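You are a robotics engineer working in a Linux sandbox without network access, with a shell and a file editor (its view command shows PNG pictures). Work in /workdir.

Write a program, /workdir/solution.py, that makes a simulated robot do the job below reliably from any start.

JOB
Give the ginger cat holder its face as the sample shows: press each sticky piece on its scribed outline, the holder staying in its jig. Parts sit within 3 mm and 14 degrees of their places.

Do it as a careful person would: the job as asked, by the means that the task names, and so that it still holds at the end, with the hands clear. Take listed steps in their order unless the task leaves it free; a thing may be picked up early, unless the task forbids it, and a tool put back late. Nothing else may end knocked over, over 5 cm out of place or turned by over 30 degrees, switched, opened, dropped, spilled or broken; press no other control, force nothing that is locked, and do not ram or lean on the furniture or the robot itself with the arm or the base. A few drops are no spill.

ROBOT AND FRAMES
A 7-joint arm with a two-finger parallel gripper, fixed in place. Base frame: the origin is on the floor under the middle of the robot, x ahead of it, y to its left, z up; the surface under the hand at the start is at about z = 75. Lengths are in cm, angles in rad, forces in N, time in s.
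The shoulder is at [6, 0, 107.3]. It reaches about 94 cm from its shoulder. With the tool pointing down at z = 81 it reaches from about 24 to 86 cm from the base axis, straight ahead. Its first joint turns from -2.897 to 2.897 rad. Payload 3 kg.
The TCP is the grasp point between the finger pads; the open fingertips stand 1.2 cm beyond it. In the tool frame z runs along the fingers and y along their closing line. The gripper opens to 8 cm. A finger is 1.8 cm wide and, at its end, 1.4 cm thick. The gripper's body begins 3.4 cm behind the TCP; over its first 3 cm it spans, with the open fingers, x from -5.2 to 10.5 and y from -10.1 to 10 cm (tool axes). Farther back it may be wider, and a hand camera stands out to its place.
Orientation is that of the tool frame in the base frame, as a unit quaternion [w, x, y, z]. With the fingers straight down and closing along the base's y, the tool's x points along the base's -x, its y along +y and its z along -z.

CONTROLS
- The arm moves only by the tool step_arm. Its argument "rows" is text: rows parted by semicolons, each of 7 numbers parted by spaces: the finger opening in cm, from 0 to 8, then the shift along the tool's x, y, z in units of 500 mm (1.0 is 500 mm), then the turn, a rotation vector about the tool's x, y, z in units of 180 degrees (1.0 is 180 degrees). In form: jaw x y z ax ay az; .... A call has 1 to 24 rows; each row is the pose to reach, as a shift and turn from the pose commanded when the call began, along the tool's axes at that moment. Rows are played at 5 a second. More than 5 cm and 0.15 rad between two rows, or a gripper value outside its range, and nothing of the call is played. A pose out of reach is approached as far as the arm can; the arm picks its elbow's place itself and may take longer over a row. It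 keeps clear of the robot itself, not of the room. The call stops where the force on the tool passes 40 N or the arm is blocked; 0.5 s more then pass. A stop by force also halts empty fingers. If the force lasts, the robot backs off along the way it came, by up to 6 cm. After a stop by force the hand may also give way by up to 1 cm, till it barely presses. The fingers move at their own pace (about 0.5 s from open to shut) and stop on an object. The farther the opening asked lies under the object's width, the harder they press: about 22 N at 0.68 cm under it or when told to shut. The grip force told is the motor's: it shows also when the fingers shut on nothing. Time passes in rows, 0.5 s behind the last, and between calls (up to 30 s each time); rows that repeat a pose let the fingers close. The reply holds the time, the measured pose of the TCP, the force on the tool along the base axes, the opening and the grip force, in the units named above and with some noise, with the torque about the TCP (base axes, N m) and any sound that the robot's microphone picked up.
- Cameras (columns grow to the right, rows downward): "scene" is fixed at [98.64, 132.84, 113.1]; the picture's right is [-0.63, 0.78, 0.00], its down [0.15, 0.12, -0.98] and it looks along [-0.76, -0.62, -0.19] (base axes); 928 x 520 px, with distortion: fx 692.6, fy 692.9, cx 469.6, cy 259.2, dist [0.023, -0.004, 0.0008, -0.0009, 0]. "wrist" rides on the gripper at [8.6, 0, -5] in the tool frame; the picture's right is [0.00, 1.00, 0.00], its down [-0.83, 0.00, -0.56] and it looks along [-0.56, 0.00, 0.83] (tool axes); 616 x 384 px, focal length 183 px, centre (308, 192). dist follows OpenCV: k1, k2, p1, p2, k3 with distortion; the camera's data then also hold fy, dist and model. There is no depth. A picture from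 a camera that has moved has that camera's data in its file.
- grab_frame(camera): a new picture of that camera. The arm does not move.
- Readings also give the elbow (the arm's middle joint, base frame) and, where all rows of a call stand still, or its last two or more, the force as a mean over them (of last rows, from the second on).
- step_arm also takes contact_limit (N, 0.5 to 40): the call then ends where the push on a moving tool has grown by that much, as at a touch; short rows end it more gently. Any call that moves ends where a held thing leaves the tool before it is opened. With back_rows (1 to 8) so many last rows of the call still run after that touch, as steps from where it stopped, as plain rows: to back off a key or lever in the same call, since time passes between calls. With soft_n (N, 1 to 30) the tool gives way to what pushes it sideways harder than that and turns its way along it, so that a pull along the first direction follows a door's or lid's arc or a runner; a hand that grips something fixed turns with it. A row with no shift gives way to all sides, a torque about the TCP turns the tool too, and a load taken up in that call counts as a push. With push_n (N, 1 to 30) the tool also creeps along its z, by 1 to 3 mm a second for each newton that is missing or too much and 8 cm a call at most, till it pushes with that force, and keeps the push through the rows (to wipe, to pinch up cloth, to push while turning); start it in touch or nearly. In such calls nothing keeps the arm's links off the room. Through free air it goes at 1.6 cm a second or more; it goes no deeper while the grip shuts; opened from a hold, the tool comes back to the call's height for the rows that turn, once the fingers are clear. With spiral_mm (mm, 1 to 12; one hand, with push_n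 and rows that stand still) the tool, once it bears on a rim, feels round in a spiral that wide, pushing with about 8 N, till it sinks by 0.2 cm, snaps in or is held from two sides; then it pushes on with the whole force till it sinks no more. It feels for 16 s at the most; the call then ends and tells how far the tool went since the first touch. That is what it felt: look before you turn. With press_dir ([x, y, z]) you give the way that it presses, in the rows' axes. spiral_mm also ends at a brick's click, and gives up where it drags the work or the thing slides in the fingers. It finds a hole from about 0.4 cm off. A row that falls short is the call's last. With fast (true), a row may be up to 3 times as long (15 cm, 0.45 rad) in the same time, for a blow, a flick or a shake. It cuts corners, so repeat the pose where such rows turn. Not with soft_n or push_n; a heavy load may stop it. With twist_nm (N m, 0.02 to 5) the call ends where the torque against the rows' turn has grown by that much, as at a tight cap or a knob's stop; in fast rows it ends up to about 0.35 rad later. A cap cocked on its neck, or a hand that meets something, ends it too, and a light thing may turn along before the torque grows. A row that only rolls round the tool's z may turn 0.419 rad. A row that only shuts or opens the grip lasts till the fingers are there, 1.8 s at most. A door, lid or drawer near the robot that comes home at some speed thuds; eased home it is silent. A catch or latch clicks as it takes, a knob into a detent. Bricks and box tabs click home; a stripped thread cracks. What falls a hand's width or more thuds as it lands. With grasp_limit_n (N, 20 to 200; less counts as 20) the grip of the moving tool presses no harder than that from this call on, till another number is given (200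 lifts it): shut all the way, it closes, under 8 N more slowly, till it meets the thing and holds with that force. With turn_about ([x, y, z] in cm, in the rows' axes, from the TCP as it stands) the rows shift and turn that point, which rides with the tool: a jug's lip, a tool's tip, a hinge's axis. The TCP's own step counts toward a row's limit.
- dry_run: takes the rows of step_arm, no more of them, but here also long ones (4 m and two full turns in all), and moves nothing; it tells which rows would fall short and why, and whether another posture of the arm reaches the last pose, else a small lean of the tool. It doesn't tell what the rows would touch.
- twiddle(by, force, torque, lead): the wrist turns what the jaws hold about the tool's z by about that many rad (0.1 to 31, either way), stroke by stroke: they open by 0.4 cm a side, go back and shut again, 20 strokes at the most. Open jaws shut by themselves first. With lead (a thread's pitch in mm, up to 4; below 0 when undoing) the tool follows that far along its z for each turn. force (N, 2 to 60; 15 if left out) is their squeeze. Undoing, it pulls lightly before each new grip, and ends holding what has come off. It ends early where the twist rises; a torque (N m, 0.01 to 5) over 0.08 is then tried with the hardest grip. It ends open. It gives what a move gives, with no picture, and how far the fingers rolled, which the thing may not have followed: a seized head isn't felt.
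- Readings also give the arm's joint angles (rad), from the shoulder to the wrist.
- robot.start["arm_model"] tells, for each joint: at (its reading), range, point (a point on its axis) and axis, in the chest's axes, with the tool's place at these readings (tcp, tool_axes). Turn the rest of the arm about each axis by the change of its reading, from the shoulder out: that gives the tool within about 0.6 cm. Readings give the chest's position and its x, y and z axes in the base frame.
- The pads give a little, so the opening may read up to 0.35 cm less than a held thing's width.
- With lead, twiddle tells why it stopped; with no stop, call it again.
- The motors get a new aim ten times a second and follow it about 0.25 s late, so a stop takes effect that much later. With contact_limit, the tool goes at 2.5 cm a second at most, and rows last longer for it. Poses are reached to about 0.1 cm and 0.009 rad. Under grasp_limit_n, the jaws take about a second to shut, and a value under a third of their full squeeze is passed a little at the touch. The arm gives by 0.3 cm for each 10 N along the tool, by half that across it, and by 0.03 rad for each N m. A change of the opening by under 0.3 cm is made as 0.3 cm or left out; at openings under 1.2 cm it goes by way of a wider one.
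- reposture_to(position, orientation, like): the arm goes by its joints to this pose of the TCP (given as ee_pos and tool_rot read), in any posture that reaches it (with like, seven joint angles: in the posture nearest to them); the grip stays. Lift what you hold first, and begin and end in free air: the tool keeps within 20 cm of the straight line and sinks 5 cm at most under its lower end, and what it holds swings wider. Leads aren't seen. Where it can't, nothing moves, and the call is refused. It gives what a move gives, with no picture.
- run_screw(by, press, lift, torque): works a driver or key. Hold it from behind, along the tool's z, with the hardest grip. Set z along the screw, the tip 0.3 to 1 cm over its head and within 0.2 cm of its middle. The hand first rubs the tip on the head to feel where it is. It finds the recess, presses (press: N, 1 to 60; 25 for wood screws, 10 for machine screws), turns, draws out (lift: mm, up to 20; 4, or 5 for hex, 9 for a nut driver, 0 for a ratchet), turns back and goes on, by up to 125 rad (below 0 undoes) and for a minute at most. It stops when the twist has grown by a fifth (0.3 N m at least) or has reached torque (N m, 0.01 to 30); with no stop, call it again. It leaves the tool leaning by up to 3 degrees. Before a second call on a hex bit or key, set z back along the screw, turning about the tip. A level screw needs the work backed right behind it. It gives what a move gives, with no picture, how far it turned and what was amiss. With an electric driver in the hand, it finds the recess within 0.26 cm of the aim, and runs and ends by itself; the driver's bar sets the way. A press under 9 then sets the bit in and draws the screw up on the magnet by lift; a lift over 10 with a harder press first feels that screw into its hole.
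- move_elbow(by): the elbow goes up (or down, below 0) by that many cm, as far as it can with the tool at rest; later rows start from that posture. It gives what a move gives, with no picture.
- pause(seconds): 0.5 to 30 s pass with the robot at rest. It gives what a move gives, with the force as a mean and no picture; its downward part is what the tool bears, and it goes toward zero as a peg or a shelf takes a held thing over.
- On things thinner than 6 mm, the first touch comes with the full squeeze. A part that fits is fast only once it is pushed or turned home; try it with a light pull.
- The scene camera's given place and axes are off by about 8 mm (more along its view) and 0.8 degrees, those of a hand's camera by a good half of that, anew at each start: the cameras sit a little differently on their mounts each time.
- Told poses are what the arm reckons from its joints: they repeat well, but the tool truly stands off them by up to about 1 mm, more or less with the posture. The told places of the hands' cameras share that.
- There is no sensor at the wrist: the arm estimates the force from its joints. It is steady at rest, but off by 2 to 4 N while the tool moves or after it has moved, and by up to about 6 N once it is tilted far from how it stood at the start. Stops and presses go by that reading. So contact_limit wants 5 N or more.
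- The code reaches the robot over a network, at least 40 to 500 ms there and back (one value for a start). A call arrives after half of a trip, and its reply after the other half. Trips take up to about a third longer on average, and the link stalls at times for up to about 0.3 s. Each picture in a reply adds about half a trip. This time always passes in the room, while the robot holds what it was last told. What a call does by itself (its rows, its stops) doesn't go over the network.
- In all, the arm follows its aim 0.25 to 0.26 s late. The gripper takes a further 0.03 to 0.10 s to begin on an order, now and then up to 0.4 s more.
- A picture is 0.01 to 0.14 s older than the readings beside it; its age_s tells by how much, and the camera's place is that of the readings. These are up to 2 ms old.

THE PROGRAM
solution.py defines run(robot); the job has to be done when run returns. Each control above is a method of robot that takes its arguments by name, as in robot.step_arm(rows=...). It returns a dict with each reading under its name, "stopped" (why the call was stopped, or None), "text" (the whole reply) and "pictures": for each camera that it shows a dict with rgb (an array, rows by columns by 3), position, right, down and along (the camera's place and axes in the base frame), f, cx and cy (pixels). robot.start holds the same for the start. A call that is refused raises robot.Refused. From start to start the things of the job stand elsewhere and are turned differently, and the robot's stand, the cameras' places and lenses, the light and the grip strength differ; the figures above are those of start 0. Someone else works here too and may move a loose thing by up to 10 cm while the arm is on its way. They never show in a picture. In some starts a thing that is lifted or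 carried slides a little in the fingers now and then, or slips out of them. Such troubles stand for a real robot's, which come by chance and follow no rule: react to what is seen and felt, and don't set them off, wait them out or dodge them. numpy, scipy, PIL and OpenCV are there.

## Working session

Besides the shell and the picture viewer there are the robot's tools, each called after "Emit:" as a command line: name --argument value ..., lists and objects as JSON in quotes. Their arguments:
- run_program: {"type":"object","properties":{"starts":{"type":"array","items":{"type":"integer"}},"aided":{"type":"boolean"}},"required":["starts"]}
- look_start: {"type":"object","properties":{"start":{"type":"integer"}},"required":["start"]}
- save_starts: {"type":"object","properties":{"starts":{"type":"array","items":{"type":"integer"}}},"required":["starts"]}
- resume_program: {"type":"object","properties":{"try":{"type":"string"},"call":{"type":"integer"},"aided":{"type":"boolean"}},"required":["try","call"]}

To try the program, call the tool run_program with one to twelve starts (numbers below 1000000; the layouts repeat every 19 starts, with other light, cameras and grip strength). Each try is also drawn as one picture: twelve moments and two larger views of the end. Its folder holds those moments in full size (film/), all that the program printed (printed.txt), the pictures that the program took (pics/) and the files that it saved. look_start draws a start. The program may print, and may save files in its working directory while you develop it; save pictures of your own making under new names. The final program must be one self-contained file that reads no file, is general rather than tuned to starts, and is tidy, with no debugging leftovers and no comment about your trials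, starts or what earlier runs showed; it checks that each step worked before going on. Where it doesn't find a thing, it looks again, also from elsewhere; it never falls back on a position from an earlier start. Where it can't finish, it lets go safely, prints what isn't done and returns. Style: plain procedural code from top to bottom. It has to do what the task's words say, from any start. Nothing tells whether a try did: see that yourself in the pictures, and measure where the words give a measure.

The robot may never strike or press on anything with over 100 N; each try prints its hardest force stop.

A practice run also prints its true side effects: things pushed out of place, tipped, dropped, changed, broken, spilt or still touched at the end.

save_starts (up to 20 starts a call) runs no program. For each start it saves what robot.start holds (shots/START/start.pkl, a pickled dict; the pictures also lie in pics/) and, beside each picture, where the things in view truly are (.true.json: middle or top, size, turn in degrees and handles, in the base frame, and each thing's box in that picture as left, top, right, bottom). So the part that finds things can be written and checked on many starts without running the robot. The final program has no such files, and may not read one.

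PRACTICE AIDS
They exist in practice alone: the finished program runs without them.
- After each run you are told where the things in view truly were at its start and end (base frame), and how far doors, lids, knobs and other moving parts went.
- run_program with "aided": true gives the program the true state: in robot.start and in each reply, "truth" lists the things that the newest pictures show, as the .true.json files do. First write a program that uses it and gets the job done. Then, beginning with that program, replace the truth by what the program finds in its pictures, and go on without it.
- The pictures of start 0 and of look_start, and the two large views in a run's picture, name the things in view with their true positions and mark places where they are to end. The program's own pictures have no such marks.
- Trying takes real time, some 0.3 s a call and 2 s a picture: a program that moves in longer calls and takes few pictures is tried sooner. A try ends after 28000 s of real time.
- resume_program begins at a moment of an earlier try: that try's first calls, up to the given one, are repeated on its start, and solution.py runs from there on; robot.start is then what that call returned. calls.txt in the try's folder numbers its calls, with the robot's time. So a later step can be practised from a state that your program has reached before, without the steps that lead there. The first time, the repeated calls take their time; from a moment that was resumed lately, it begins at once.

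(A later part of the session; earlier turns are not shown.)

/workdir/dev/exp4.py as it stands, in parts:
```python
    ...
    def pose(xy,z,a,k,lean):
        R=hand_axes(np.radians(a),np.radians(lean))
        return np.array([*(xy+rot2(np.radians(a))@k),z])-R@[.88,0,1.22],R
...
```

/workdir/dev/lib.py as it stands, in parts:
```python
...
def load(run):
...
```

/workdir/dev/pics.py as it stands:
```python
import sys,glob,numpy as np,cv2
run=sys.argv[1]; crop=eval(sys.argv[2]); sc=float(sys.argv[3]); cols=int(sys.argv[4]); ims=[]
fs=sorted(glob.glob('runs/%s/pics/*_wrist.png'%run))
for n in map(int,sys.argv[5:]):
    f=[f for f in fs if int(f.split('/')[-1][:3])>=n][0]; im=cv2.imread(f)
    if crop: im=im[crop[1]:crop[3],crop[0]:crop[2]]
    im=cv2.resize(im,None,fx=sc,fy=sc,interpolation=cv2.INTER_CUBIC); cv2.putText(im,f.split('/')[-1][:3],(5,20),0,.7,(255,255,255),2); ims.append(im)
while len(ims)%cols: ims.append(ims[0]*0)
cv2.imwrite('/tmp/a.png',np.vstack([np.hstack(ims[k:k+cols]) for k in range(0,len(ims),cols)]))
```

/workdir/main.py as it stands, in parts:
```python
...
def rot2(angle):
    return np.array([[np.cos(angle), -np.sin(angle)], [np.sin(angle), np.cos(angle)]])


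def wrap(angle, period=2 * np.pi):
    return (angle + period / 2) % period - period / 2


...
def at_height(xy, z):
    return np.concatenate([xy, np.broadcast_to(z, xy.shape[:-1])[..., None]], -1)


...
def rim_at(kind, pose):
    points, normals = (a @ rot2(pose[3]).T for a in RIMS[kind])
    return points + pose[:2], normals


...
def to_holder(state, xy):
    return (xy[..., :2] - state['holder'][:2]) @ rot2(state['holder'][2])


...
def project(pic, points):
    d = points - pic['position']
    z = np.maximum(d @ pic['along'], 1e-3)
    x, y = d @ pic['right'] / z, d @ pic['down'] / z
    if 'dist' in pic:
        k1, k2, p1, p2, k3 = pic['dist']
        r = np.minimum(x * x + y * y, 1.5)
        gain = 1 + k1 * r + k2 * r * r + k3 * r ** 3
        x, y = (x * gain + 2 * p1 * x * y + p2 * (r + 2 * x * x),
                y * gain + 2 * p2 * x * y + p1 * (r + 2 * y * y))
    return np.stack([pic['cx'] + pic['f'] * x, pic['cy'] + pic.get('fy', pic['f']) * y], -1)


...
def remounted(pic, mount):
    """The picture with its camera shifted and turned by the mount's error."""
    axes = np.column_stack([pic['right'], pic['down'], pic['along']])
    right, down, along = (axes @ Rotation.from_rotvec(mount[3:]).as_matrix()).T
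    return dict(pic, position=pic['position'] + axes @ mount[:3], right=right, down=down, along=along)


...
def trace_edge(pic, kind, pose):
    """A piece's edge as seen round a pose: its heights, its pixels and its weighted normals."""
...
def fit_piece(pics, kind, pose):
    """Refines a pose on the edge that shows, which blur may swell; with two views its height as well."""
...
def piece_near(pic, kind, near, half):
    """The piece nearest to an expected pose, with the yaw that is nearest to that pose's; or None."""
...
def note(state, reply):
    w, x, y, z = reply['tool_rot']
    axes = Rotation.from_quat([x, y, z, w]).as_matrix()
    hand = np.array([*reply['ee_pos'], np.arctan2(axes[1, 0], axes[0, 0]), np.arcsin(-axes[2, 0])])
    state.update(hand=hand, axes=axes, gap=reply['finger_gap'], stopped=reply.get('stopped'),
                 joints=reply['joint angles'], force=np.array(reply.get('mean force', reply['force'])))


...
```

View /tmp/a.png

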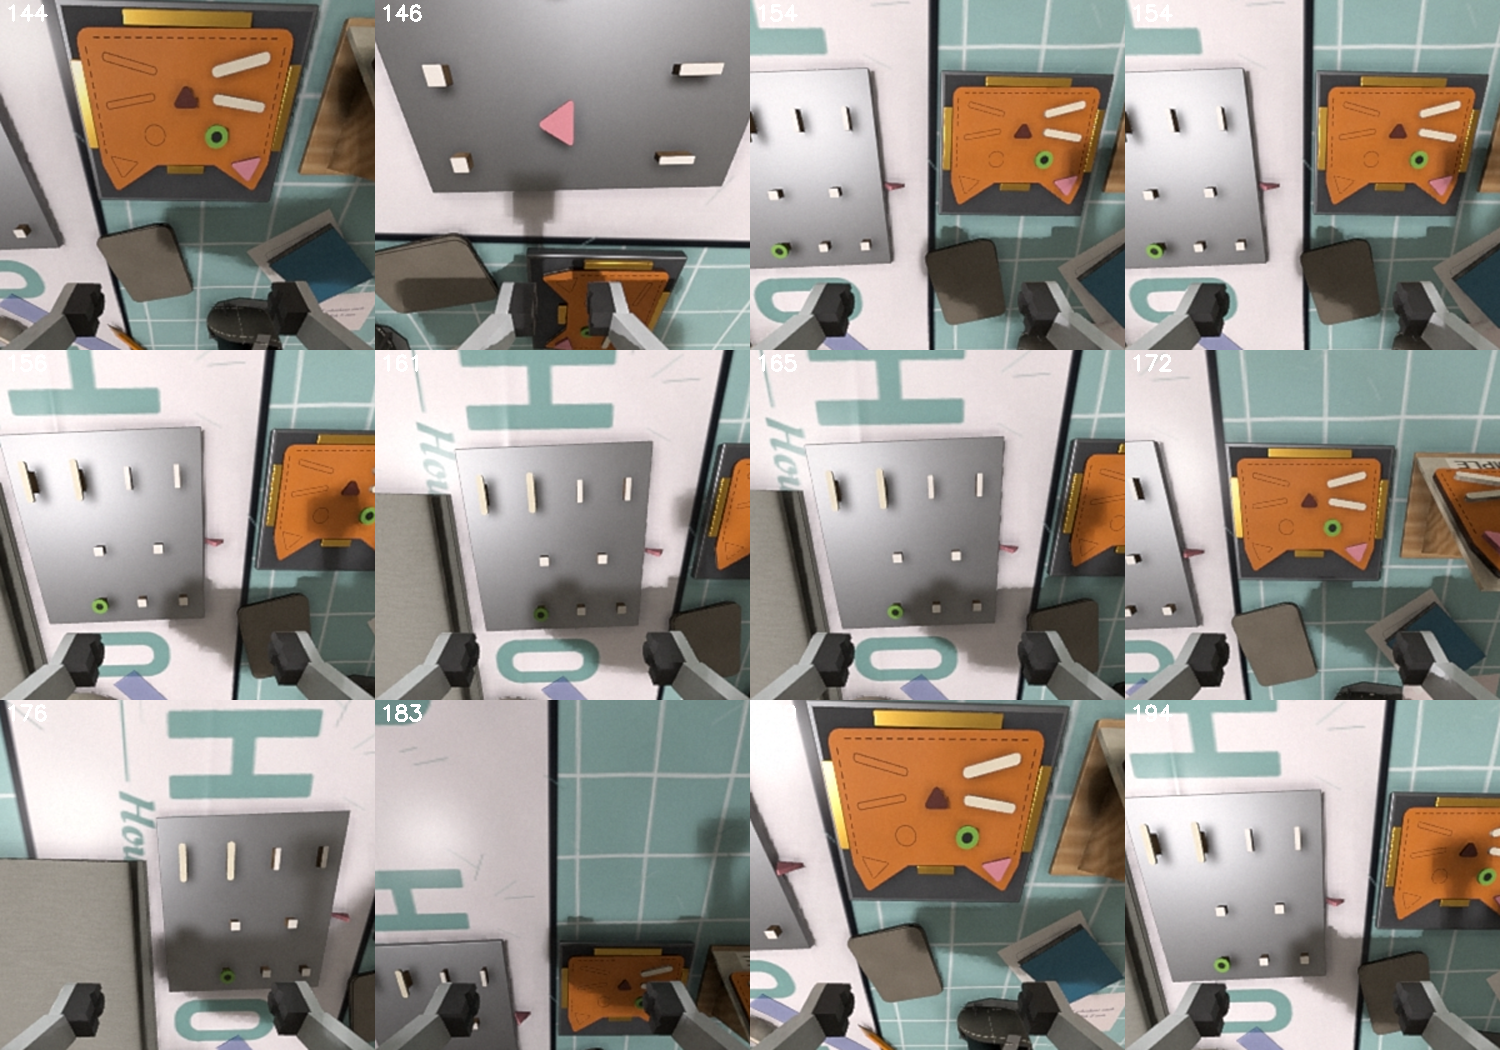

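```bash
cd /workdir && python - <<'E'
import pickle,numpy as np,glob,sys
sys.path.insert(0,'.'); import main as M
np.set_printoptions(precision=2,suppress=True,linewidth=200)
for r in sorted(glob.glob('runs/01[5-7]*/log.pkl')+glob.glob('runs/02[45]*/log.pkl')):
    try: D=pickle.load(open(r,'rb'))
    except Exception as e: continue
    L=D['log']
    for i,e in enumerate(L):
        rep=e['reply']
        if e['name']!='step_arm': continue
        if rep['stopped'] and 'left the tool' in rep['stopped'] :
            s=dict(e['st']); a=s['hand'].copy(); g0=s['gap']
            try: M.note(s,rep)
            except Exception: continue
            if 'holder' not in s: continue
            # time since grip
            j=i
            while j>0 and not(L[j]['name']=='step_arm' and L[j]['st']['gap']-L[j]['reply']['finger_gap']>.3): j-=1
            j2=i-1
            while j2>0 and not(L[j2]['name']=='step_arm' and L[j2]['st']['gap']-L[j2]['reply']['finger_gap']>.3): j2-=1
            print(r.split('/')[1],e['n'],'gap %.2f->%.2f jaw %.2f F %.0f'%(g0,s['gap'],s['jaw'],L[j2]['reply']['grasp_force']),'from',M.to_holder(s,a),'%.2f'%(a[2]-1.22),'to',M.to_holder(s,s['hand']),'%.2f'%(s['hand'][2]-1.22),'yaw %.0f lean %.0f'%(M.wrap(s['hand'][3]-s['holder'][2])*57.3,s['hand'][4]*57.3),'dt %.1f'%(rep['clock']-L[j2]['reply']['clock']),'calls',i-j2)
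print(rep['text'][:0])
E
grep -h "left the tool" runs/02[45]*/trace.txt | head -3
```

```text
015_start7 128 gap 0.34->0.00 jaw 0.00 F 34 from [11.35  0.53] 78.11 to [ 2.42 -1.63] 78.22 yaw -26 lean 0 dt 3.5 calls 2
015_start7 185 gap 0.34->0.00 jaw 0.00 F 34 from [ 2.81 -2.85] 77.07 to [ 2.83 -2.85] 76.57 yaw -14 lean 0 dt 4.0 calls 4
015_start7 229 gap 0.32->0.00 jaw 0.00 F 34 from [-4.3  -1.14] 77.38 to [-4.12 -0.92] 77.30 yaw -10 lean 20 dt 3.2 calls 4
024_start100 30 gap 1.26->1.32 jaw 1.09 F 12 from [18.56  4.58] 77.81 to [11.8   4.06] 77.91 yaw -1 lean 20 dt 2.5 calls 2
024_start105 48 gap 1.22->1.01 jaw 1.00 F 8 from [12.54  7.17] 77.79 to [-1.93  0.79] 76.91 yaw -15 lean -0 dt 3.5 calls 2
024_start105 117 gap 0.91->0.67 jaw 0.71 F 22 from [16.14  7.06] 77.81 to [10.4   4.14] 77.84 yaw 1 lean 0 dt 2.4 calls 2
025_start112 50 gap 1.17->1.29 jaw 1.00 F 14 from [20.12  8.26] 77.86 to [15.75  6.77] 77.87 yaw -19 lean -0 dt 2.8 calls 2
025_start116 68 gap 2.40->1.10 jaw 1.09 F 0 from [18.9  3.9] 76.77 to [18.88  3.9 ] 76.75 yaw -5 lean 20 dt 5.2 calls 4
025_start116 187 gap 1.22->0.94 jaw 1.00 F 12 from [13.2   9.44] 76.59 to [13.26  9.43] 77.89 yaw 25 lean -0 dt 0.9 calls 1
025_start116 197 gap 1.22->0.94 jaw 1.00 F 11 from [13.21  9.51] 76.58 to [13.23  9.51] 77.84 yaw 25 lean -0 dt 0.9 calls 1
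025_start116 266 gap 1.22->0.98 jaw 1.00 F 11 from [19.42  8.39] 76.60 to [19.44  8.4 ] 77.85 yaw 25 lean -0 dt 0.8 calls 1
025_start116 276 gap 1.22->0.93 jaw 1.00 F 12 from [19.43  8.4 ] 76.62 to [19.44  8.4 ] 77.86 yaw 25 lean 0 dt 0.8 calls 1
025_start116 286 gap 1.22->0.93 jaw 1.00 F 12 from [19.47  8.39] 76.62 to [19.45  8.33] 77.81 yaw 25 lean 0 dt 1.1 calls 1
025_start116 409 gap 0.32->0.00 jaw 0.00 F 44 from [11.77  0.91] 77.99 to [-0.68 -2.23] 77.98 yaw -2 lean -0 dt 4.1 calls 2

STOP 30 stopped in row 4: the held thing left the tool; the commanded pose is now the measured one
STOP 48 stopped in row 9: the held thing left the tool; the commanded pose is now the measured one
STOP 117 stopped in row 3: the held thing left the tool; the commanded pose is now the measured one
```

```bash
cd /workdir && python - <<'E'
import cv2,numpy as np,json,sys
sys.path.insert(0,'.'); import main as M
def crops(run,P,ns,half=16,sc=7):
    out=[]
    for n in ns:
        j=json.load(open('runs/%s/pics/%03d_wrist.json'%(run,n))); im=cv2.imread('runs/%s/pics/%03d_wrist.png'%(run,n))
        j={k:np.array(v) if isinstance(v,list) else v for k,v in j.items()}
        u,v=M.project(j,np.array(P)).astype(int)
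        im=cv2.copyMakeBorder(im,200,200,200,200,0)
        c=im[v+200-half:v+200+half,u+200-half:u+200+half]
        if c.shape[:2]!=(2*half,2*half): c=np.zeros((2*half,2*half,3),np.uint8)
        c=cv2.resize(c,None,fx=sc,fy=sc,interpolation=cv2.INTER_CUBIC); d=j['position']-P
        cv2.putText(c,'%d %.0f %.0f %.0f'%(n,*d),(3,14),0,.5,(0,255,255),1); out.append(c)
    return np.hstack(out)
a=crops('036_start305',[12.3,68.9,75.5],[154,167,169,183,189,297])
b=crops('036_start305',[12.3,68.9,75.5],[191,303,308,325,330,360])
cv2.imwrite('/tmp/a.png',np.vstack([a,b]))
print(json.load(open('runs/036_start305/pics/154_wrist.json')))
E
```

```text
{'position': [8.86, 65.13, 93.27], 'right': [-0.9999, -0.0155, 0.0038], 'down': [-0.0134, 0.9432, 0.3318], 'along': [-0.0087, 0.3317, -0.9433], 'f': 182.8, 'cx': 308.0, 'cy': 192.0, 'age_s': 0.013}
```

View /tmp/a.png

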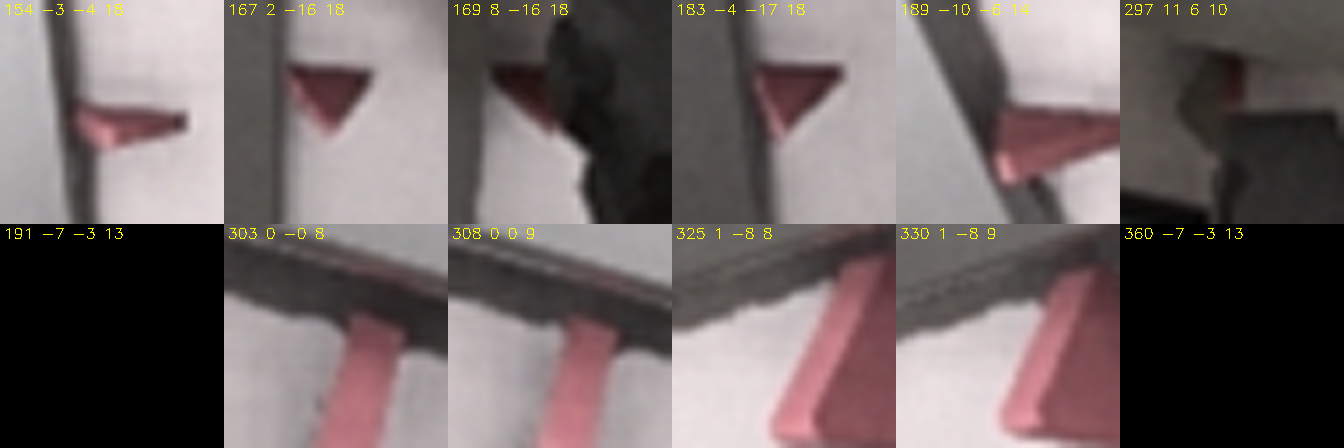

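```bash
cd /workdir && grep -n "eye" runs/025_start112/trace.txt | head -20 | cut -c1-200; python - <<'E'
import cv2,numpy as np
def c(run,n,u,v,h=30,sc=6):
    im=cv2.imread('runs/%s/pics/%03d_wrist.png'%(run,n))[v-h:v+h,u-h:u+h]
    return cv2.resize(im,None,fx=sc,fy=sc,interpolation=cv2.INTER_CUBIC)
import glob
fs=sorted(glob.glob('runs/036_start304/pics/*_wrist.png'))
ns=[int(f.split('/')[-1][:3]) for f in fs]
a=np.hstack([c('036_start304',219,301,100),c('036_start304',207,304,110),c('036_start304',228,252,244),c('036_start304',ns[-1],252,244)])
b=np.hstack([c('036_start304',n,252,244) for n in ns[-30::8]])
cv2.imwrite('/tmp/a.png',np.vstack([a,b]))
E
```

```text
3: 24  41.8 search_pieces (15 0) ear:[14.4  3.9 76.4] [19.1  3.6 76.4] nose:[16.5  8.6 76.4] eye:[20.1  8.3 76.5] [12.9  8.8 76.4] whisker:[12.2 -1.4 76.5] [15.8 -1.6 76.5] [19.4 -1.9 76.6] [23.  -2.1
9: 44  82.4 measure_piece left eye [20.07  8.33 76.47 -5.17]
14: 54  97.9 search_pieces (19 8) ear:[19.1  3.6 76.4] nose:[16.5  8.6 76.4] eye:[12.9  8.8 76.4] whisker:[12.2 -1.4 76.5] [15.8 -1.6 76.5] [19.4 -1.9 76.6] [23.  -2.1 76.6]
15: 56 102.4 measure_piece left eye [12.91  8.87 76.47 -5.17]
20: 70 129.2 mount_piece left eye True lim 0.67
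45:151 281.9 search_pieces (15 0) ear: nose: eye: whisker:[19.4 -2.2 76.6] [23.  -2.5 76.6]
46:155 287.5 search_pieces (15 11) ear: nose: eye: whisker:[19.4 -2.2 76.6] [23.  -2.5 76.6] [ 5.8 29.4 75.3]
47:159 293.4 search_pieces (15 -11) ear: nose: eye: whisker:[19.4 -2.2 76.6] [23.  -2.5 76.6] [ 5.8 29.4 75.3]
48:163 299.5 search_pieces (3 0) ear: nose: eye: whisker:[19.4 -2.2 76.6] [23.  -2.5 76.6] [ 5.8 29.4 75.3]
49:167 305.4 search_pieces (27 0) ear: nose: eye: whisker:[19.4 -2.2 76.6] [23.  -2.5 76.6] [ 5.8 29.4 75.3]
50:171 312.0 search_pieces (2 -12) ear: nose: eye: whisker:[19.4 -2.2 76.6] [23.  -2.5 76.6] [ 5.8 29.4 75.3]
51:175 318.2 search_pieces (2 12) ear: nose: eye: whisker:[19.4 -2.2 76.6] [23.  -2.5 76.6] [ 5.8 29.4 75.3]
53:175 318.2 mount_piece right eye False lim 0.67
54:183 332.1 search_pieces (15 0) ear: nose: eye: whisker:[19.4 -2.2 76.6] [23.  -2.5 76.6] [ 5.8 29.4 75.3]
55:187 337.8 search_pieces (15 11) ear: nose: eye: whisker:[19.4 -2.2 76.6] [23.  -2.5 76.6] [ 5.8 29.4 75.3]
56:191 344.0 search_pieces (15 -11) ear: nose: eye: whisker:[19.4 -2.2 76.6] [23.  -2.5 76.6] [ 5.8 29.4 75.3]
57:195 350.6 search_pieces (3 0) ear: nose: eye: whisker:[19.4 -2.2 76.6] [23.  -2.5 76.6] [ 5.8 29.4 75.3]
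58:199 356.4 search_pieces (27 0) ear: nose: eye: whisker:[19.4 -2.2 76.6] [23.  -2.5 76.6] [ 5.8 29.4 75.3]
59:203 363.0 search_pieces (2 -12) ear: nose: eye: whisker:[19.4 -2.2 76.6] [23.  -2.5 76.6] [ 5.8 29.4 75.3]
60:207 369.1 search_pieces (2 12) ear: nose: eye: whisker:[19.4 -2.2 76.6] [23.  -2.5 76.6] [ 5.8 29.4 75.3]
```

View /tmp/a.png

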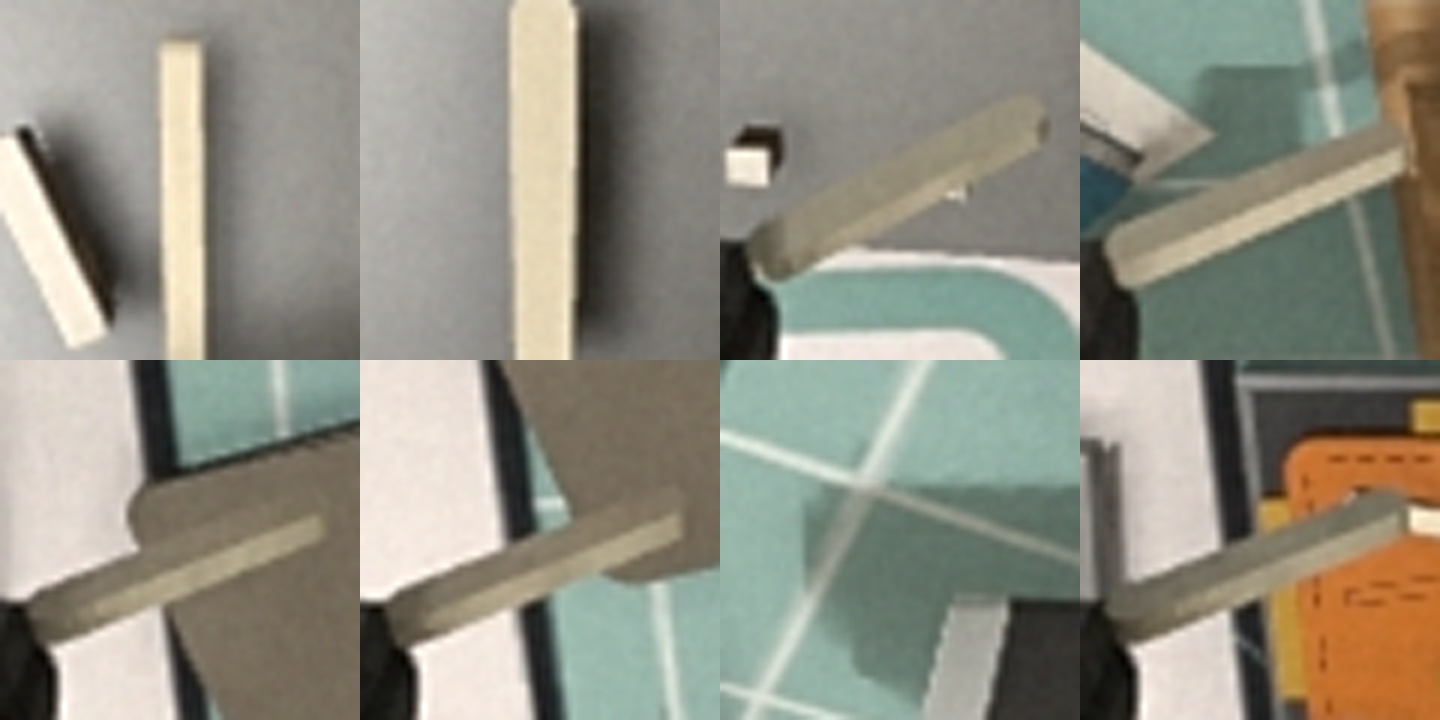

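```bash
cd /workdir && cat dev/exp9.py; ls runs | sed 's/_start.*//' | uniq -c | tr '\n' ' '; python - <<'E'
import pickle,numpy as np,glob,sys
sys.path.insert(0,'.'); import main as M
np.set_printoptions(precision=1,suppress=True,linewidth=200,floatmode='fixed',sign=' ')
shown=False
for r in sorted(glob.glob('runs/01[89]*/log.pkl')+glob.glob('runs/02[0-3]*/log.pkl')):
    try: D=pickle.load(open(r,'rb'))
    except Exception as e: continue
    L=D['log']
    for i,e in enumerate(L):
        rep=e['reply']
        if e['name']!='step_arm' or 'holder' not in e['st']: continue
        s=dict(e['st']); z0=s['hand'][2]-1.22; g0=s['gap']
        M.note(s,rep)
        rows=np.array([x.split() for x in e['args']['rows'].split(';')],float)
        if .2<g0<1.6 and z0>77.2 and rows[:,0].max()>g0+.2 and L[i-1]['name']=='step_arm' and L[i-1]['reply']['grasp_force']>4:
            nxt=next((x for x in L[i:] if x['name']=='grab_frame'),None)
            if nxt is None: continue
            T=[t for t in nxt['reply'].get('truth',[]) if t['name'] in('ear patch','eye patch','nose patch','cream whisker')]
            if not T: continue
            if not shown: print(T[0]); shown=True
            prev=next(x for x in L[i::-1] if x['name']=='grab_frame')
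            off=[t for t in T if abs(t['centre'][2]-76.55)>.12 or t['tilt']>3] or T
            t=min(off,key=lambda t:np.linalg.norm(np.array(t['centre'][:2])-s['hand'][:2]))
            print(r.split('/')[1],e['n'],'%.2f'%g0,'rel',M.to_holder(s,s['hand']),'%.1f'%z0,t['name'][:7],M.to_holder(s,np.array(t['centre'])),t['centre'][2],'tilt',t['tilt'])
E
```

```text
# ---- development: lets pieces fall on purpose
_CAP = 2100
_carry = carry; _D = {}
def carry(robot, state, goal):
    if 'rng' not in _D: _D.update(rng=np.random.default_rng(int(abs(state['holder'][0]) * 1e5)), seen=set())
    k = len(state['pressed']); start = state['hand']; far = np.linalg.norm((goal - start)[:2]) > 8
    if far and k not in _D['seen']:
        _D['seen'].add(k)
        if _D['rng'].random() < .5:
            up, *way = route(state, goal, CARRY); move(robot, state, up, step=1, rest=0)
            path = path_through([state['hand'], way[0]], 2.5); i = int(_D['rng'].integers(0, len(path))); path = (path + [path[-1]] * 2)[:i + 3]
            rows = []
            for j, pose in enumerate(path):
                shift = state['axes'].T @ (pose[:3] - state['hand'][:3]); turn = Rotation.from_matrix(state['axes'].T @ hand_axes(*pose[3:])).as_rotvec()
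                rows.append(' '.join('%.6f' % v for v in (state['jaw'] if j <= i else state['gap'] + 1, *shift / 50, *turn / np.pi)))
            note(state, robot.step_arm(rows=';'.join(rows))); set_jaw(robot, state, state['jaw'])
            back = (start - state['hand'])[:2]; state['let go at'] = state['hand'][:2] + back * min(1, 3 / (np.linalg.norm(back) + .01))
            _T.append('%3d DROP %s row %d hand %s' % (_S['n'], FACE[k].name, i, to_holder(state, state['hand'])))
            return False
    return _carry(robot, state, goal)
      1 002       1 003       4 004       1 005       1 006       1 007       1 008       1 009       1 010       1 011       1 012       1 013       2 014       6 015       1 016       6 017      10 018      10 020       1 021       1 022       1 023      12 024      12 025       1 026       1 028       4 032       4 033       1 034       4 035      12 036 {'name': 'nose patch', 'centre': [4.5, 65.8, 76.4], 'size': [1.2, 1.0, 0.3], 'yaw': 1.0, 'tilt': 0, 'foot_top_z': [76.2, 76.5]}
018_start1 102 0.96 rel [ 0.0 -1.4] 77.8 nose pa [ 2.2 -0.2] 76.4 tilt 0
018_start1 192 0.36 rel [15.1 -0.2] 77.8 cream w [17.9 -1.6] 75.7 tilt 0
018_start12 84 0.32 rel [ 10.5   0.1] 77.9 cream w [14.3 -0.9] 75.7 tilt 0
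018_start12 161 1.30 rel [ 8.2  3.5] 77.9 ear pat [ 12.5   4.5] 75.7 tilt 0
018_start12 210 0.32 rel [11.0 -2.1] 77.8 cream w [13.9 -0.8] 75.7 tilt 0
018_start13 48 1.20 rel [ 7.1  7.5] 77.8 eye pat [ 7.9  9.2] 75.1 tilt 0
018_start13 162 1.20 rel [ 3.9  1.8] 77.8 ear pat [ 4.1  2.8] 76.4 tilt 0
018_start13 193 0.32 rel [ 8.7 -1.5] 77.7 cream w [11.9 -0.9] 75.7 tilt 0
018_start14 123 1.28 rel [ 4.0  2.8] 77.8 ear pat [ 4.3  2.7] 76.4 tilt 0
018_start15 30 1.31 rel [-4.1  2.6] 77.8 ear pat [ 0.7  4.0] 75.9 tilt 0
018_start15 117 0.35 rel [ 4.9 -1.2] 77.8 cream w [ 9.2  0.8] 75.1 tilt 0
018_start15 187 0.37 rel [-2.0 -0.6] 77.8 eye pat [-1.8  0.6] 76.4 tilt 0
018_start15 386 0.35 rel [11.6 -1.8] 77.8 cream w [ 9.1  0.9] 75.1 tilt 0
018_start16 30 1.30 rel [ 5.2  3.6] 77.9 ear pat [ 10.3   3.3] 75.1 tilt 0
018_start16 294 1.24 rel [ 3.8  1.8] 77.8 eye pat [ 7.8  3.6] 75.1 tilt 0
018_start16 328 0.36 rel [ 2.7 -2.7] 77.9 nose pa [ 0.0 -1.3] 76.4 tilt 0
018_start17 48 1.22 rel [ 6.6  5.3] 77.8 eye pat [ 9.9  7.1] 75.1 tilt 0
018_start17 106 0.34 rel [ 8.0 -1.8] 77.8 cream w [ 8.6 -1.7] 75.1 tilt 0
018_start17 191 0.99 rel [ 0.1 -1.4] 77.7 eye pat [-1.9  0.8] 76.4 tilt 0
018_start18 30 1.29 rel [-3.9  2.8] 77.8 ear pat [-3.8  2.8] 76.4 tilt 0
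018_start18 105 0.93 rel [ 1.9  0.1] 77.8 eye pat [-1.7  0.8] 76.4 tilt 0
018_start2 30 1.30 rel [-3.9  2.9] 77.8 ear pat [-1.0  3.6] 76.1 tilt 16
018_start2 60 1.20 rel [-1.7  0.6] 77.8 eye pat [ 0.8  2.1] 76.4 tilt 0
018_start2 108 0.35 rel [-2.9 -2.8] 77.9 cream w [-0.9 -2.5] 76.4 tilt 0
018_start2 141 0.35 rel [ 2.9 -0.4] 77.8 eye pat [-1.8  0.6] 76.4 tilt 0
018_start2 171 0.93 rel [ 4.1  1.2] 77.8 cream w [ 7.6 -1.5] 75.1 tilt 180
018_start2 334 1.20 rel [ 6.0  2.3] 77.8 eye pat [ 8.9  4.5] 75.1 tilt 0
018_start7 31 1.28 rel [ 5.0  4.3] 77.9 ear pat [ 8.8  4.9] 75.1 tilt 0
018_start7 79 0.34 rel [-2.8 -2.8] 77.9 cream w [-0.9 -2.4] 76.4 tilt 0
018_start7 112 0.34 rel [-1.1 -0.5] 77.9 eye pat [-1.7  0.6] 76.4 tilt 0
018_start7 155 0.96 rel [ 9.2  5.1] 77.9 ear pat [ 8.8  5.0] 75.1 tilt 0
018_start7 245 1.20 rel [ 5.9  2.6] 77.9 ear pat [ 3.8  2.6] 76.4 tilt 0
018_start7 402 0.34 rel [ 4.8 -0.8] 77.9 cream w [ 5.2 -1.3] 76.4 tilt 10
020_start1 84 0.36 rel [ 3.9 -0.6] 77.9 cream w [ 8.4 -1.8] 75.1 tilt 0
020_start1 125 0.99 rel [-0.0 -1.4] 77.8 eye pat [-1.8  0.8] 76.4 tilt 0
020_start1 160 1.32 rel [ 3.9  2.9] 77.9 ear pat [ 8.2  1.6] 75.1 tilt 180
020_start10 84 0.36 rel [10.9 -1.4] 77.8 cream w [14.8 -2.7] 75.7 tilt 0
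020_start10 133 0.93 rel [ 6.0  2.0] 77.8 nose pa [ 10.5   1.9] 75.5 tilt 90
020_start10 314 0.36 rel [ 6.2 -2.7] 77.8 cream w [10.0 -2.9] 75.1 tilt 180
020_start12 30 1.30 rel [ 9.3  3.8] 77.9 ear pat [ 9.9  1.9] 75.1 tilt 0
020_start12 88 1.19 rel [-1.8  0.7] 77.9 eye pat [-0.2  1.7] 76.4 tilt 0
020_start12 141 0.32 rel [ 6.8 -0.2] 77.8 ear pat [ 9.8  1.8] 75.1 tilt 0
020_start12 182 0.90 rel [-0.0 -1.4] 77.8 nose pa [ 1.4 -0.4] 76.4 tilt 0
020_start12 385 0.32 rel [11.4 -0.1] 77.8 ear pat [ 9.7  2.0] 75.1 tilt 0
020_start15 51 1.22 rel [-1.8  0.7] 77.8 eye pat [-0.3  1.7] 76.4 tilt 0
020_start15 103 0.37 rel [ 8.1  0.5] 77.8 cream w [12.4 -0.2] 75.7 tilt 0
020_start15 133 0.97 rel [ 1.9 -0.0] 77.8 eye pat [-1.7  0.7] 76.4 tilt 0
020_start16 30 1.30 rel [ 5.2  3.8] 77.9 ear pat [ 9.7  4.3] 75.1 tilt 0
020_start16 71 1.24 rel [ 2.6  2.4] 77.9 eye pat [ 7.1  4.0] 75.1 tilt 0
020_start16 121 0.36 rel [-2.5 -0.7] 77.9 eye pat [-1.7  0.7] 76.4 tilt 0
020_start16 157 0.97 rel [ 0.2 -1.4] 77.9 eye pat [-1.6  0.7] 76.4 tilt 0
020_start16 227 0.36 rel [ 2.8 -2.9] 77.8 cream w [ 2.8 -2.9] 76.4 tilt 0
020_start16 248 0.38 rel [ 16.5   0.5] 77.9 cream w [16.9 -0.9] 75.7 tilt 0
020_start17 30 1.29 rel [-3.9  2.8] 77.8 ear pat [ 0.8  3.6] 76.1 tilt 16
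020_start17 80 0.34 rel [-1.8 -2.7] 77.8 cream w [ 0.5 -2.4] 76.4 tilt 0
020_start17 114 0.34 rel [-4.2 -0.8] 77.9 cream w [-2.7 -2.8] 76.4 tilt 0
020_start17 158 0.91 rel [ 0.1 -1.4] 77.8 nose pa [ 1.6 -0.4] 76.4 tilt 0
020_start18 66 0.34 rel [ 4.4 -1.8] 77.7 cream w [ 7.1 -0.7] 75.1 tilt 180
020_start18 114 0.91 rel [-0.0 -1.5] 77.7 nose pa [ 1.5 -0.3] 76.4 tilt 0
020_start18 148 1.29 rel [ 12.4   4.3] 77.7 ear pat [ 16.1   4.9] 75.7 tilt 0
020_start18 197 0.34 rel [ 9.0 -1.9] 77.8 cream w [ 7.1 -0.8] 75.1 tilt 180
020_start2 30 1.30 rel [ 12.0   3.6] 77.8 ear pat [ 17.4   3.9] 75.7 tilt 0
020_start2 90 0.35 rel [ 4.0 -1.9] 77.8 cream w [ 7.8 -1.9] 75.1 tilt 0
020_start2 143 0.93 rel [ 8.1  3.8] 77.9 nose pa [ 11.6   6.1] 75.7 tilt 0
020_start2 174 1.43 rel [ 6.0  2.3] 77.9 ear pat [ 8.5  4.3] 75.1 tilt 180
020_start2 355 0.35 rel [ 4.7 -0.9] 77.8 cream w [ 5.0 -1.4] 76.4 tilt 0
020_start7 66 0.34 rel [ 0.1 -2.1] 77.8 cream w [ 2.0 -1.6] 76.4 tilt 0
020_start7 100 0.34 rel [ 2.2 -0.1] 77.8 eye pat [-1.8  0.7] 76.4 tilt 0
020_start7 178 1.22 rel [ 1.8  0.7] 77.9 eye pat [ 2.2  0.9] 76.4 tilt 0
020_start7 231 0.34 rel [ 8.3 -0.5] 77.9 cream w [ 9.9 -1.4] 75.7 tilt 0
020_start9 30 1.32 rel [-4.0  2.8] 77.8 ear pat [-2.2  3.7] 76.1 tilt 21
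020_start9 118 1.20 rel [-1.8  0.7] 77.8 eye pat [ 0.0  2.1] 76.4 tilt 0
020_start9 152 0.34 rel [ 4.0 -1.7] 77.8 cream w [ 7.2  0.3] 75.1 tilt 0
020_start9 198 0.34 rel [-4.3 -1.0] 77.9 cream w [-2.8 -1.3] 76.4 tilt 0
020_start9 459 1.20 rel [ 9.9  5.2] 77.9 eye pat [ 14.4   7.7] 75.7 tilt 0
```

```bash
cd /workdir
python dev/pics.py 036_start300 "(158,20,458,300)" 1.25 4 150 152 159 163 170 172 180 182 185 193 197 199
```

```text
(no output)
```

View /tmp/a.png

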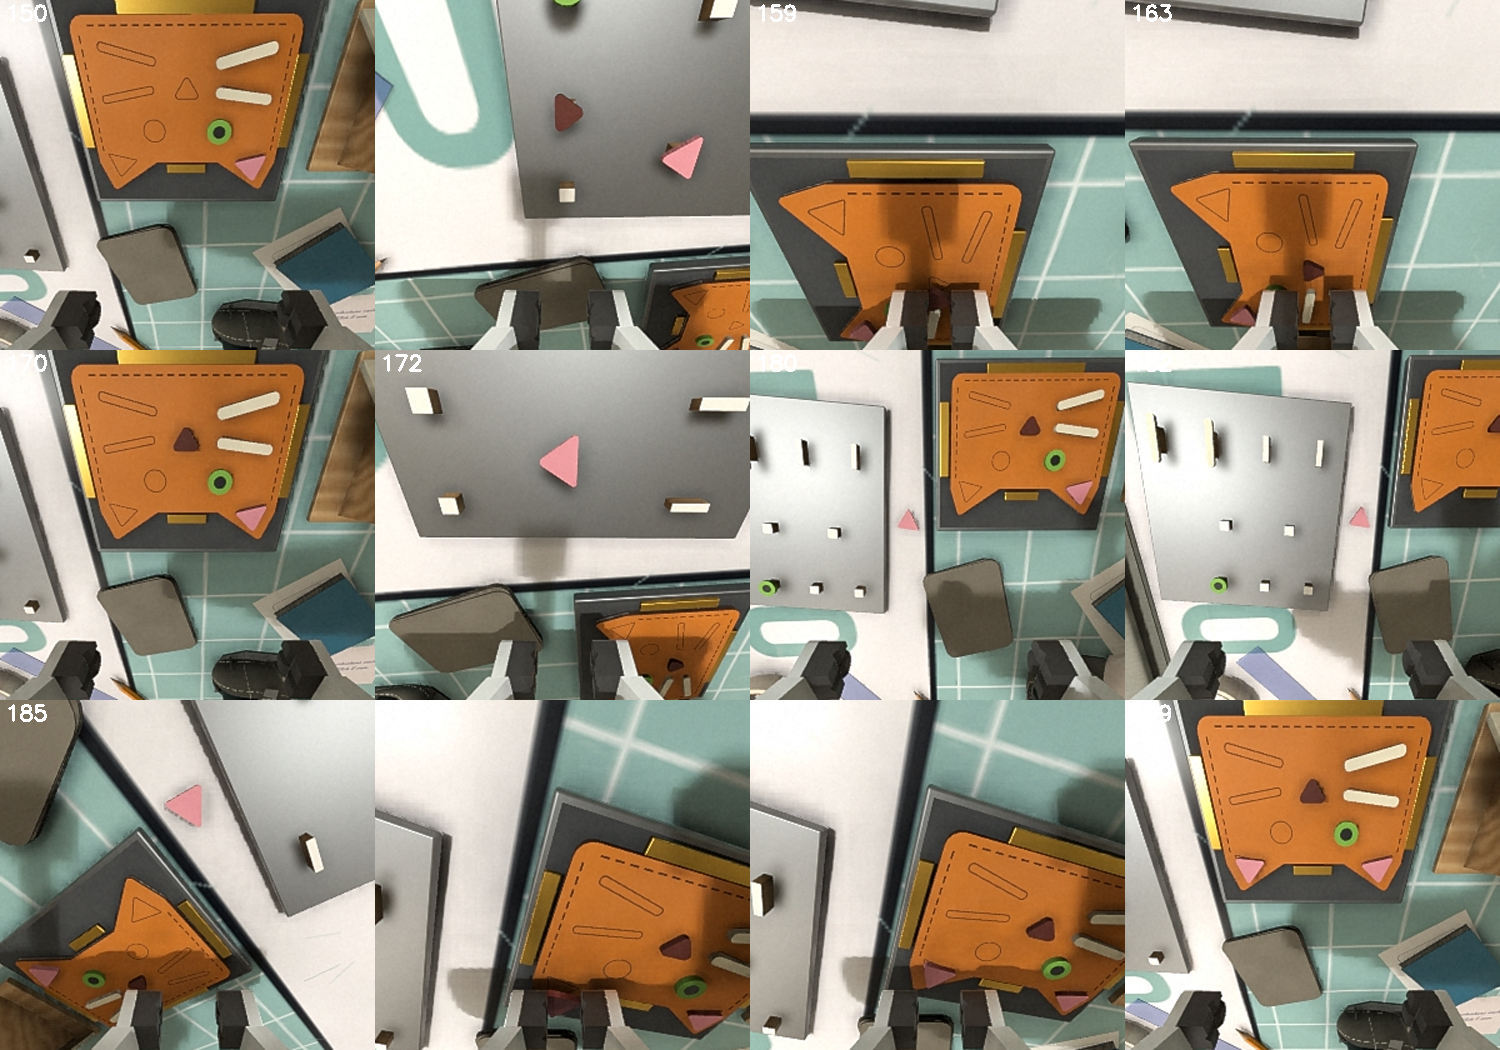

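```bash
cd /workdir && cat > dev/tri.py <<'E'
import pickle,numpy as np,glob,sys
sys.path.insert(0,'/workdir'); import main as M
from multiprocessing import Pool
np.set_printoptions(precision=2,suppress=True,linewidth=200,floatmode='fixed',sign=' ')
def misfit(pic,kind,pose):
    heights,seen,outward,weights=M.trace_edge(pic,kind,pose)
    miss=np.sum((M.project(pic,M.at_height(M.rim_at(kind,pose)[0],pose[2]+heights))-seen)*outward,1)
    return np.average(abs(miss-np.median(miss)),weights=weights)
def one(r):
    D=pickle.load(open(r,'rb')); L=D['log']; out=[]; offs=[]; seen={}
    for e in L:
        if e['name']!='grab_frame' or 'wrist' not in e['reply']['pictures']: continue
        s=dict(e['st']); raw=dict(e['reply']['pictures']['wrist']); offs.append(raw['position']-s['hand'][:3]-s['axes']@M.CAMERA)
        if 'holder' not in s or e['n']<22: continue
        raw['position']=raw['position']-np.median(offs,0); pic=M.remounted(raw,s['mount'])
        h=pic['position'][2]-s['top']
        for t in e['reply'].get('truth',[]):
            kind=t['name'].split()[0]
            if kind not in('ear','nose') or 'patch' not in t['name'] or t['tilt']>1: continue
            yaw=t['yaw']*M.DEG; c=np.array(t['centre'][:2])-M.rot2(yaw)@[0,.2 if kind=='ear' else -.1]
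            z=t['foot_top_z'][0]+s['top']-76.2; d=np.linalg.norm(c-pic['position'][:2])
            where='post' if z>s['top']+.1 else 'face' if z>s['top']-.1 else 'low'
            if not(8.8<h<10.6 and d<3 and where!='face' or where=='face' and 11.5<h<13.5 and d<8): continue
            key=(kind,where,round(c[0]),round(c[1])); seen[key]=seen.get(key,0)+1
            if seen[key]>2: continue
            p=M.piece_near(pic,kind,np.array([*c,z,yaw]),1)
            if p is None: continue
            m=[misfit(pic,kind,M.fit_piece([pic],kind,p+[0,0,0,k*120*M.DEG])) for k in range(3)]
            out.append((kind,where,r.split('/')[1],e['n'],m))
    return out
if __name__=='__main__':
    R=sum(Pool(4).map(one,sorted(glob.glob('runs/018*/log.pkl')+glob.glob('runs/020*/log.pkl'))),[])
    for kind in('ear','nose'):
        for where in('post','low','face'):
            m=np.array([x[4] for x in R if x[:2]==(kind,where)]); q=m[:,1:].min(1)/m[:,0]
            print(kind,where,len(m),'median',np.median(m,0),'ratio pct',np.percentile(q,[0,5,25,50,75]),'wrong',(q<1).sum())
E
nproc; time timeout 550 python dev/tri.py
```

```text
2
ear post 41 median [ 0.21  0.53  0.57] ratio pct [ 1.89  2.16  2.31  2.45  2.68] wrong 0
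ear low 12 median [ 0.19  0.51  0.51] ratio pct [ 1.10  1.44  1.95  2.56  3.03] wrong 0
ear face 69 median [ 0.15  0.38  0.37] ratio pct [ 1.42  1.83  2.23  2.39  2.54] wrong 0
nose post 28 median [ 0.17  0.58  0.55] ratio pct [ 1.00  1.07  2.49  3.46  4.79] wrong 0
nose low 5 median [ 0.11  0.46  0.44] ratio pct [ 2.45  2.45  2.46  4.09  4.31] wrong 0
nose face 33 median [ 0.13  0.45  0.46] ratio pct [ 1.60  1.94  2.47  3.21  4.04] wrong 0
real	0m9.039s
user	0m14.089s
sys	0m2.337s
```

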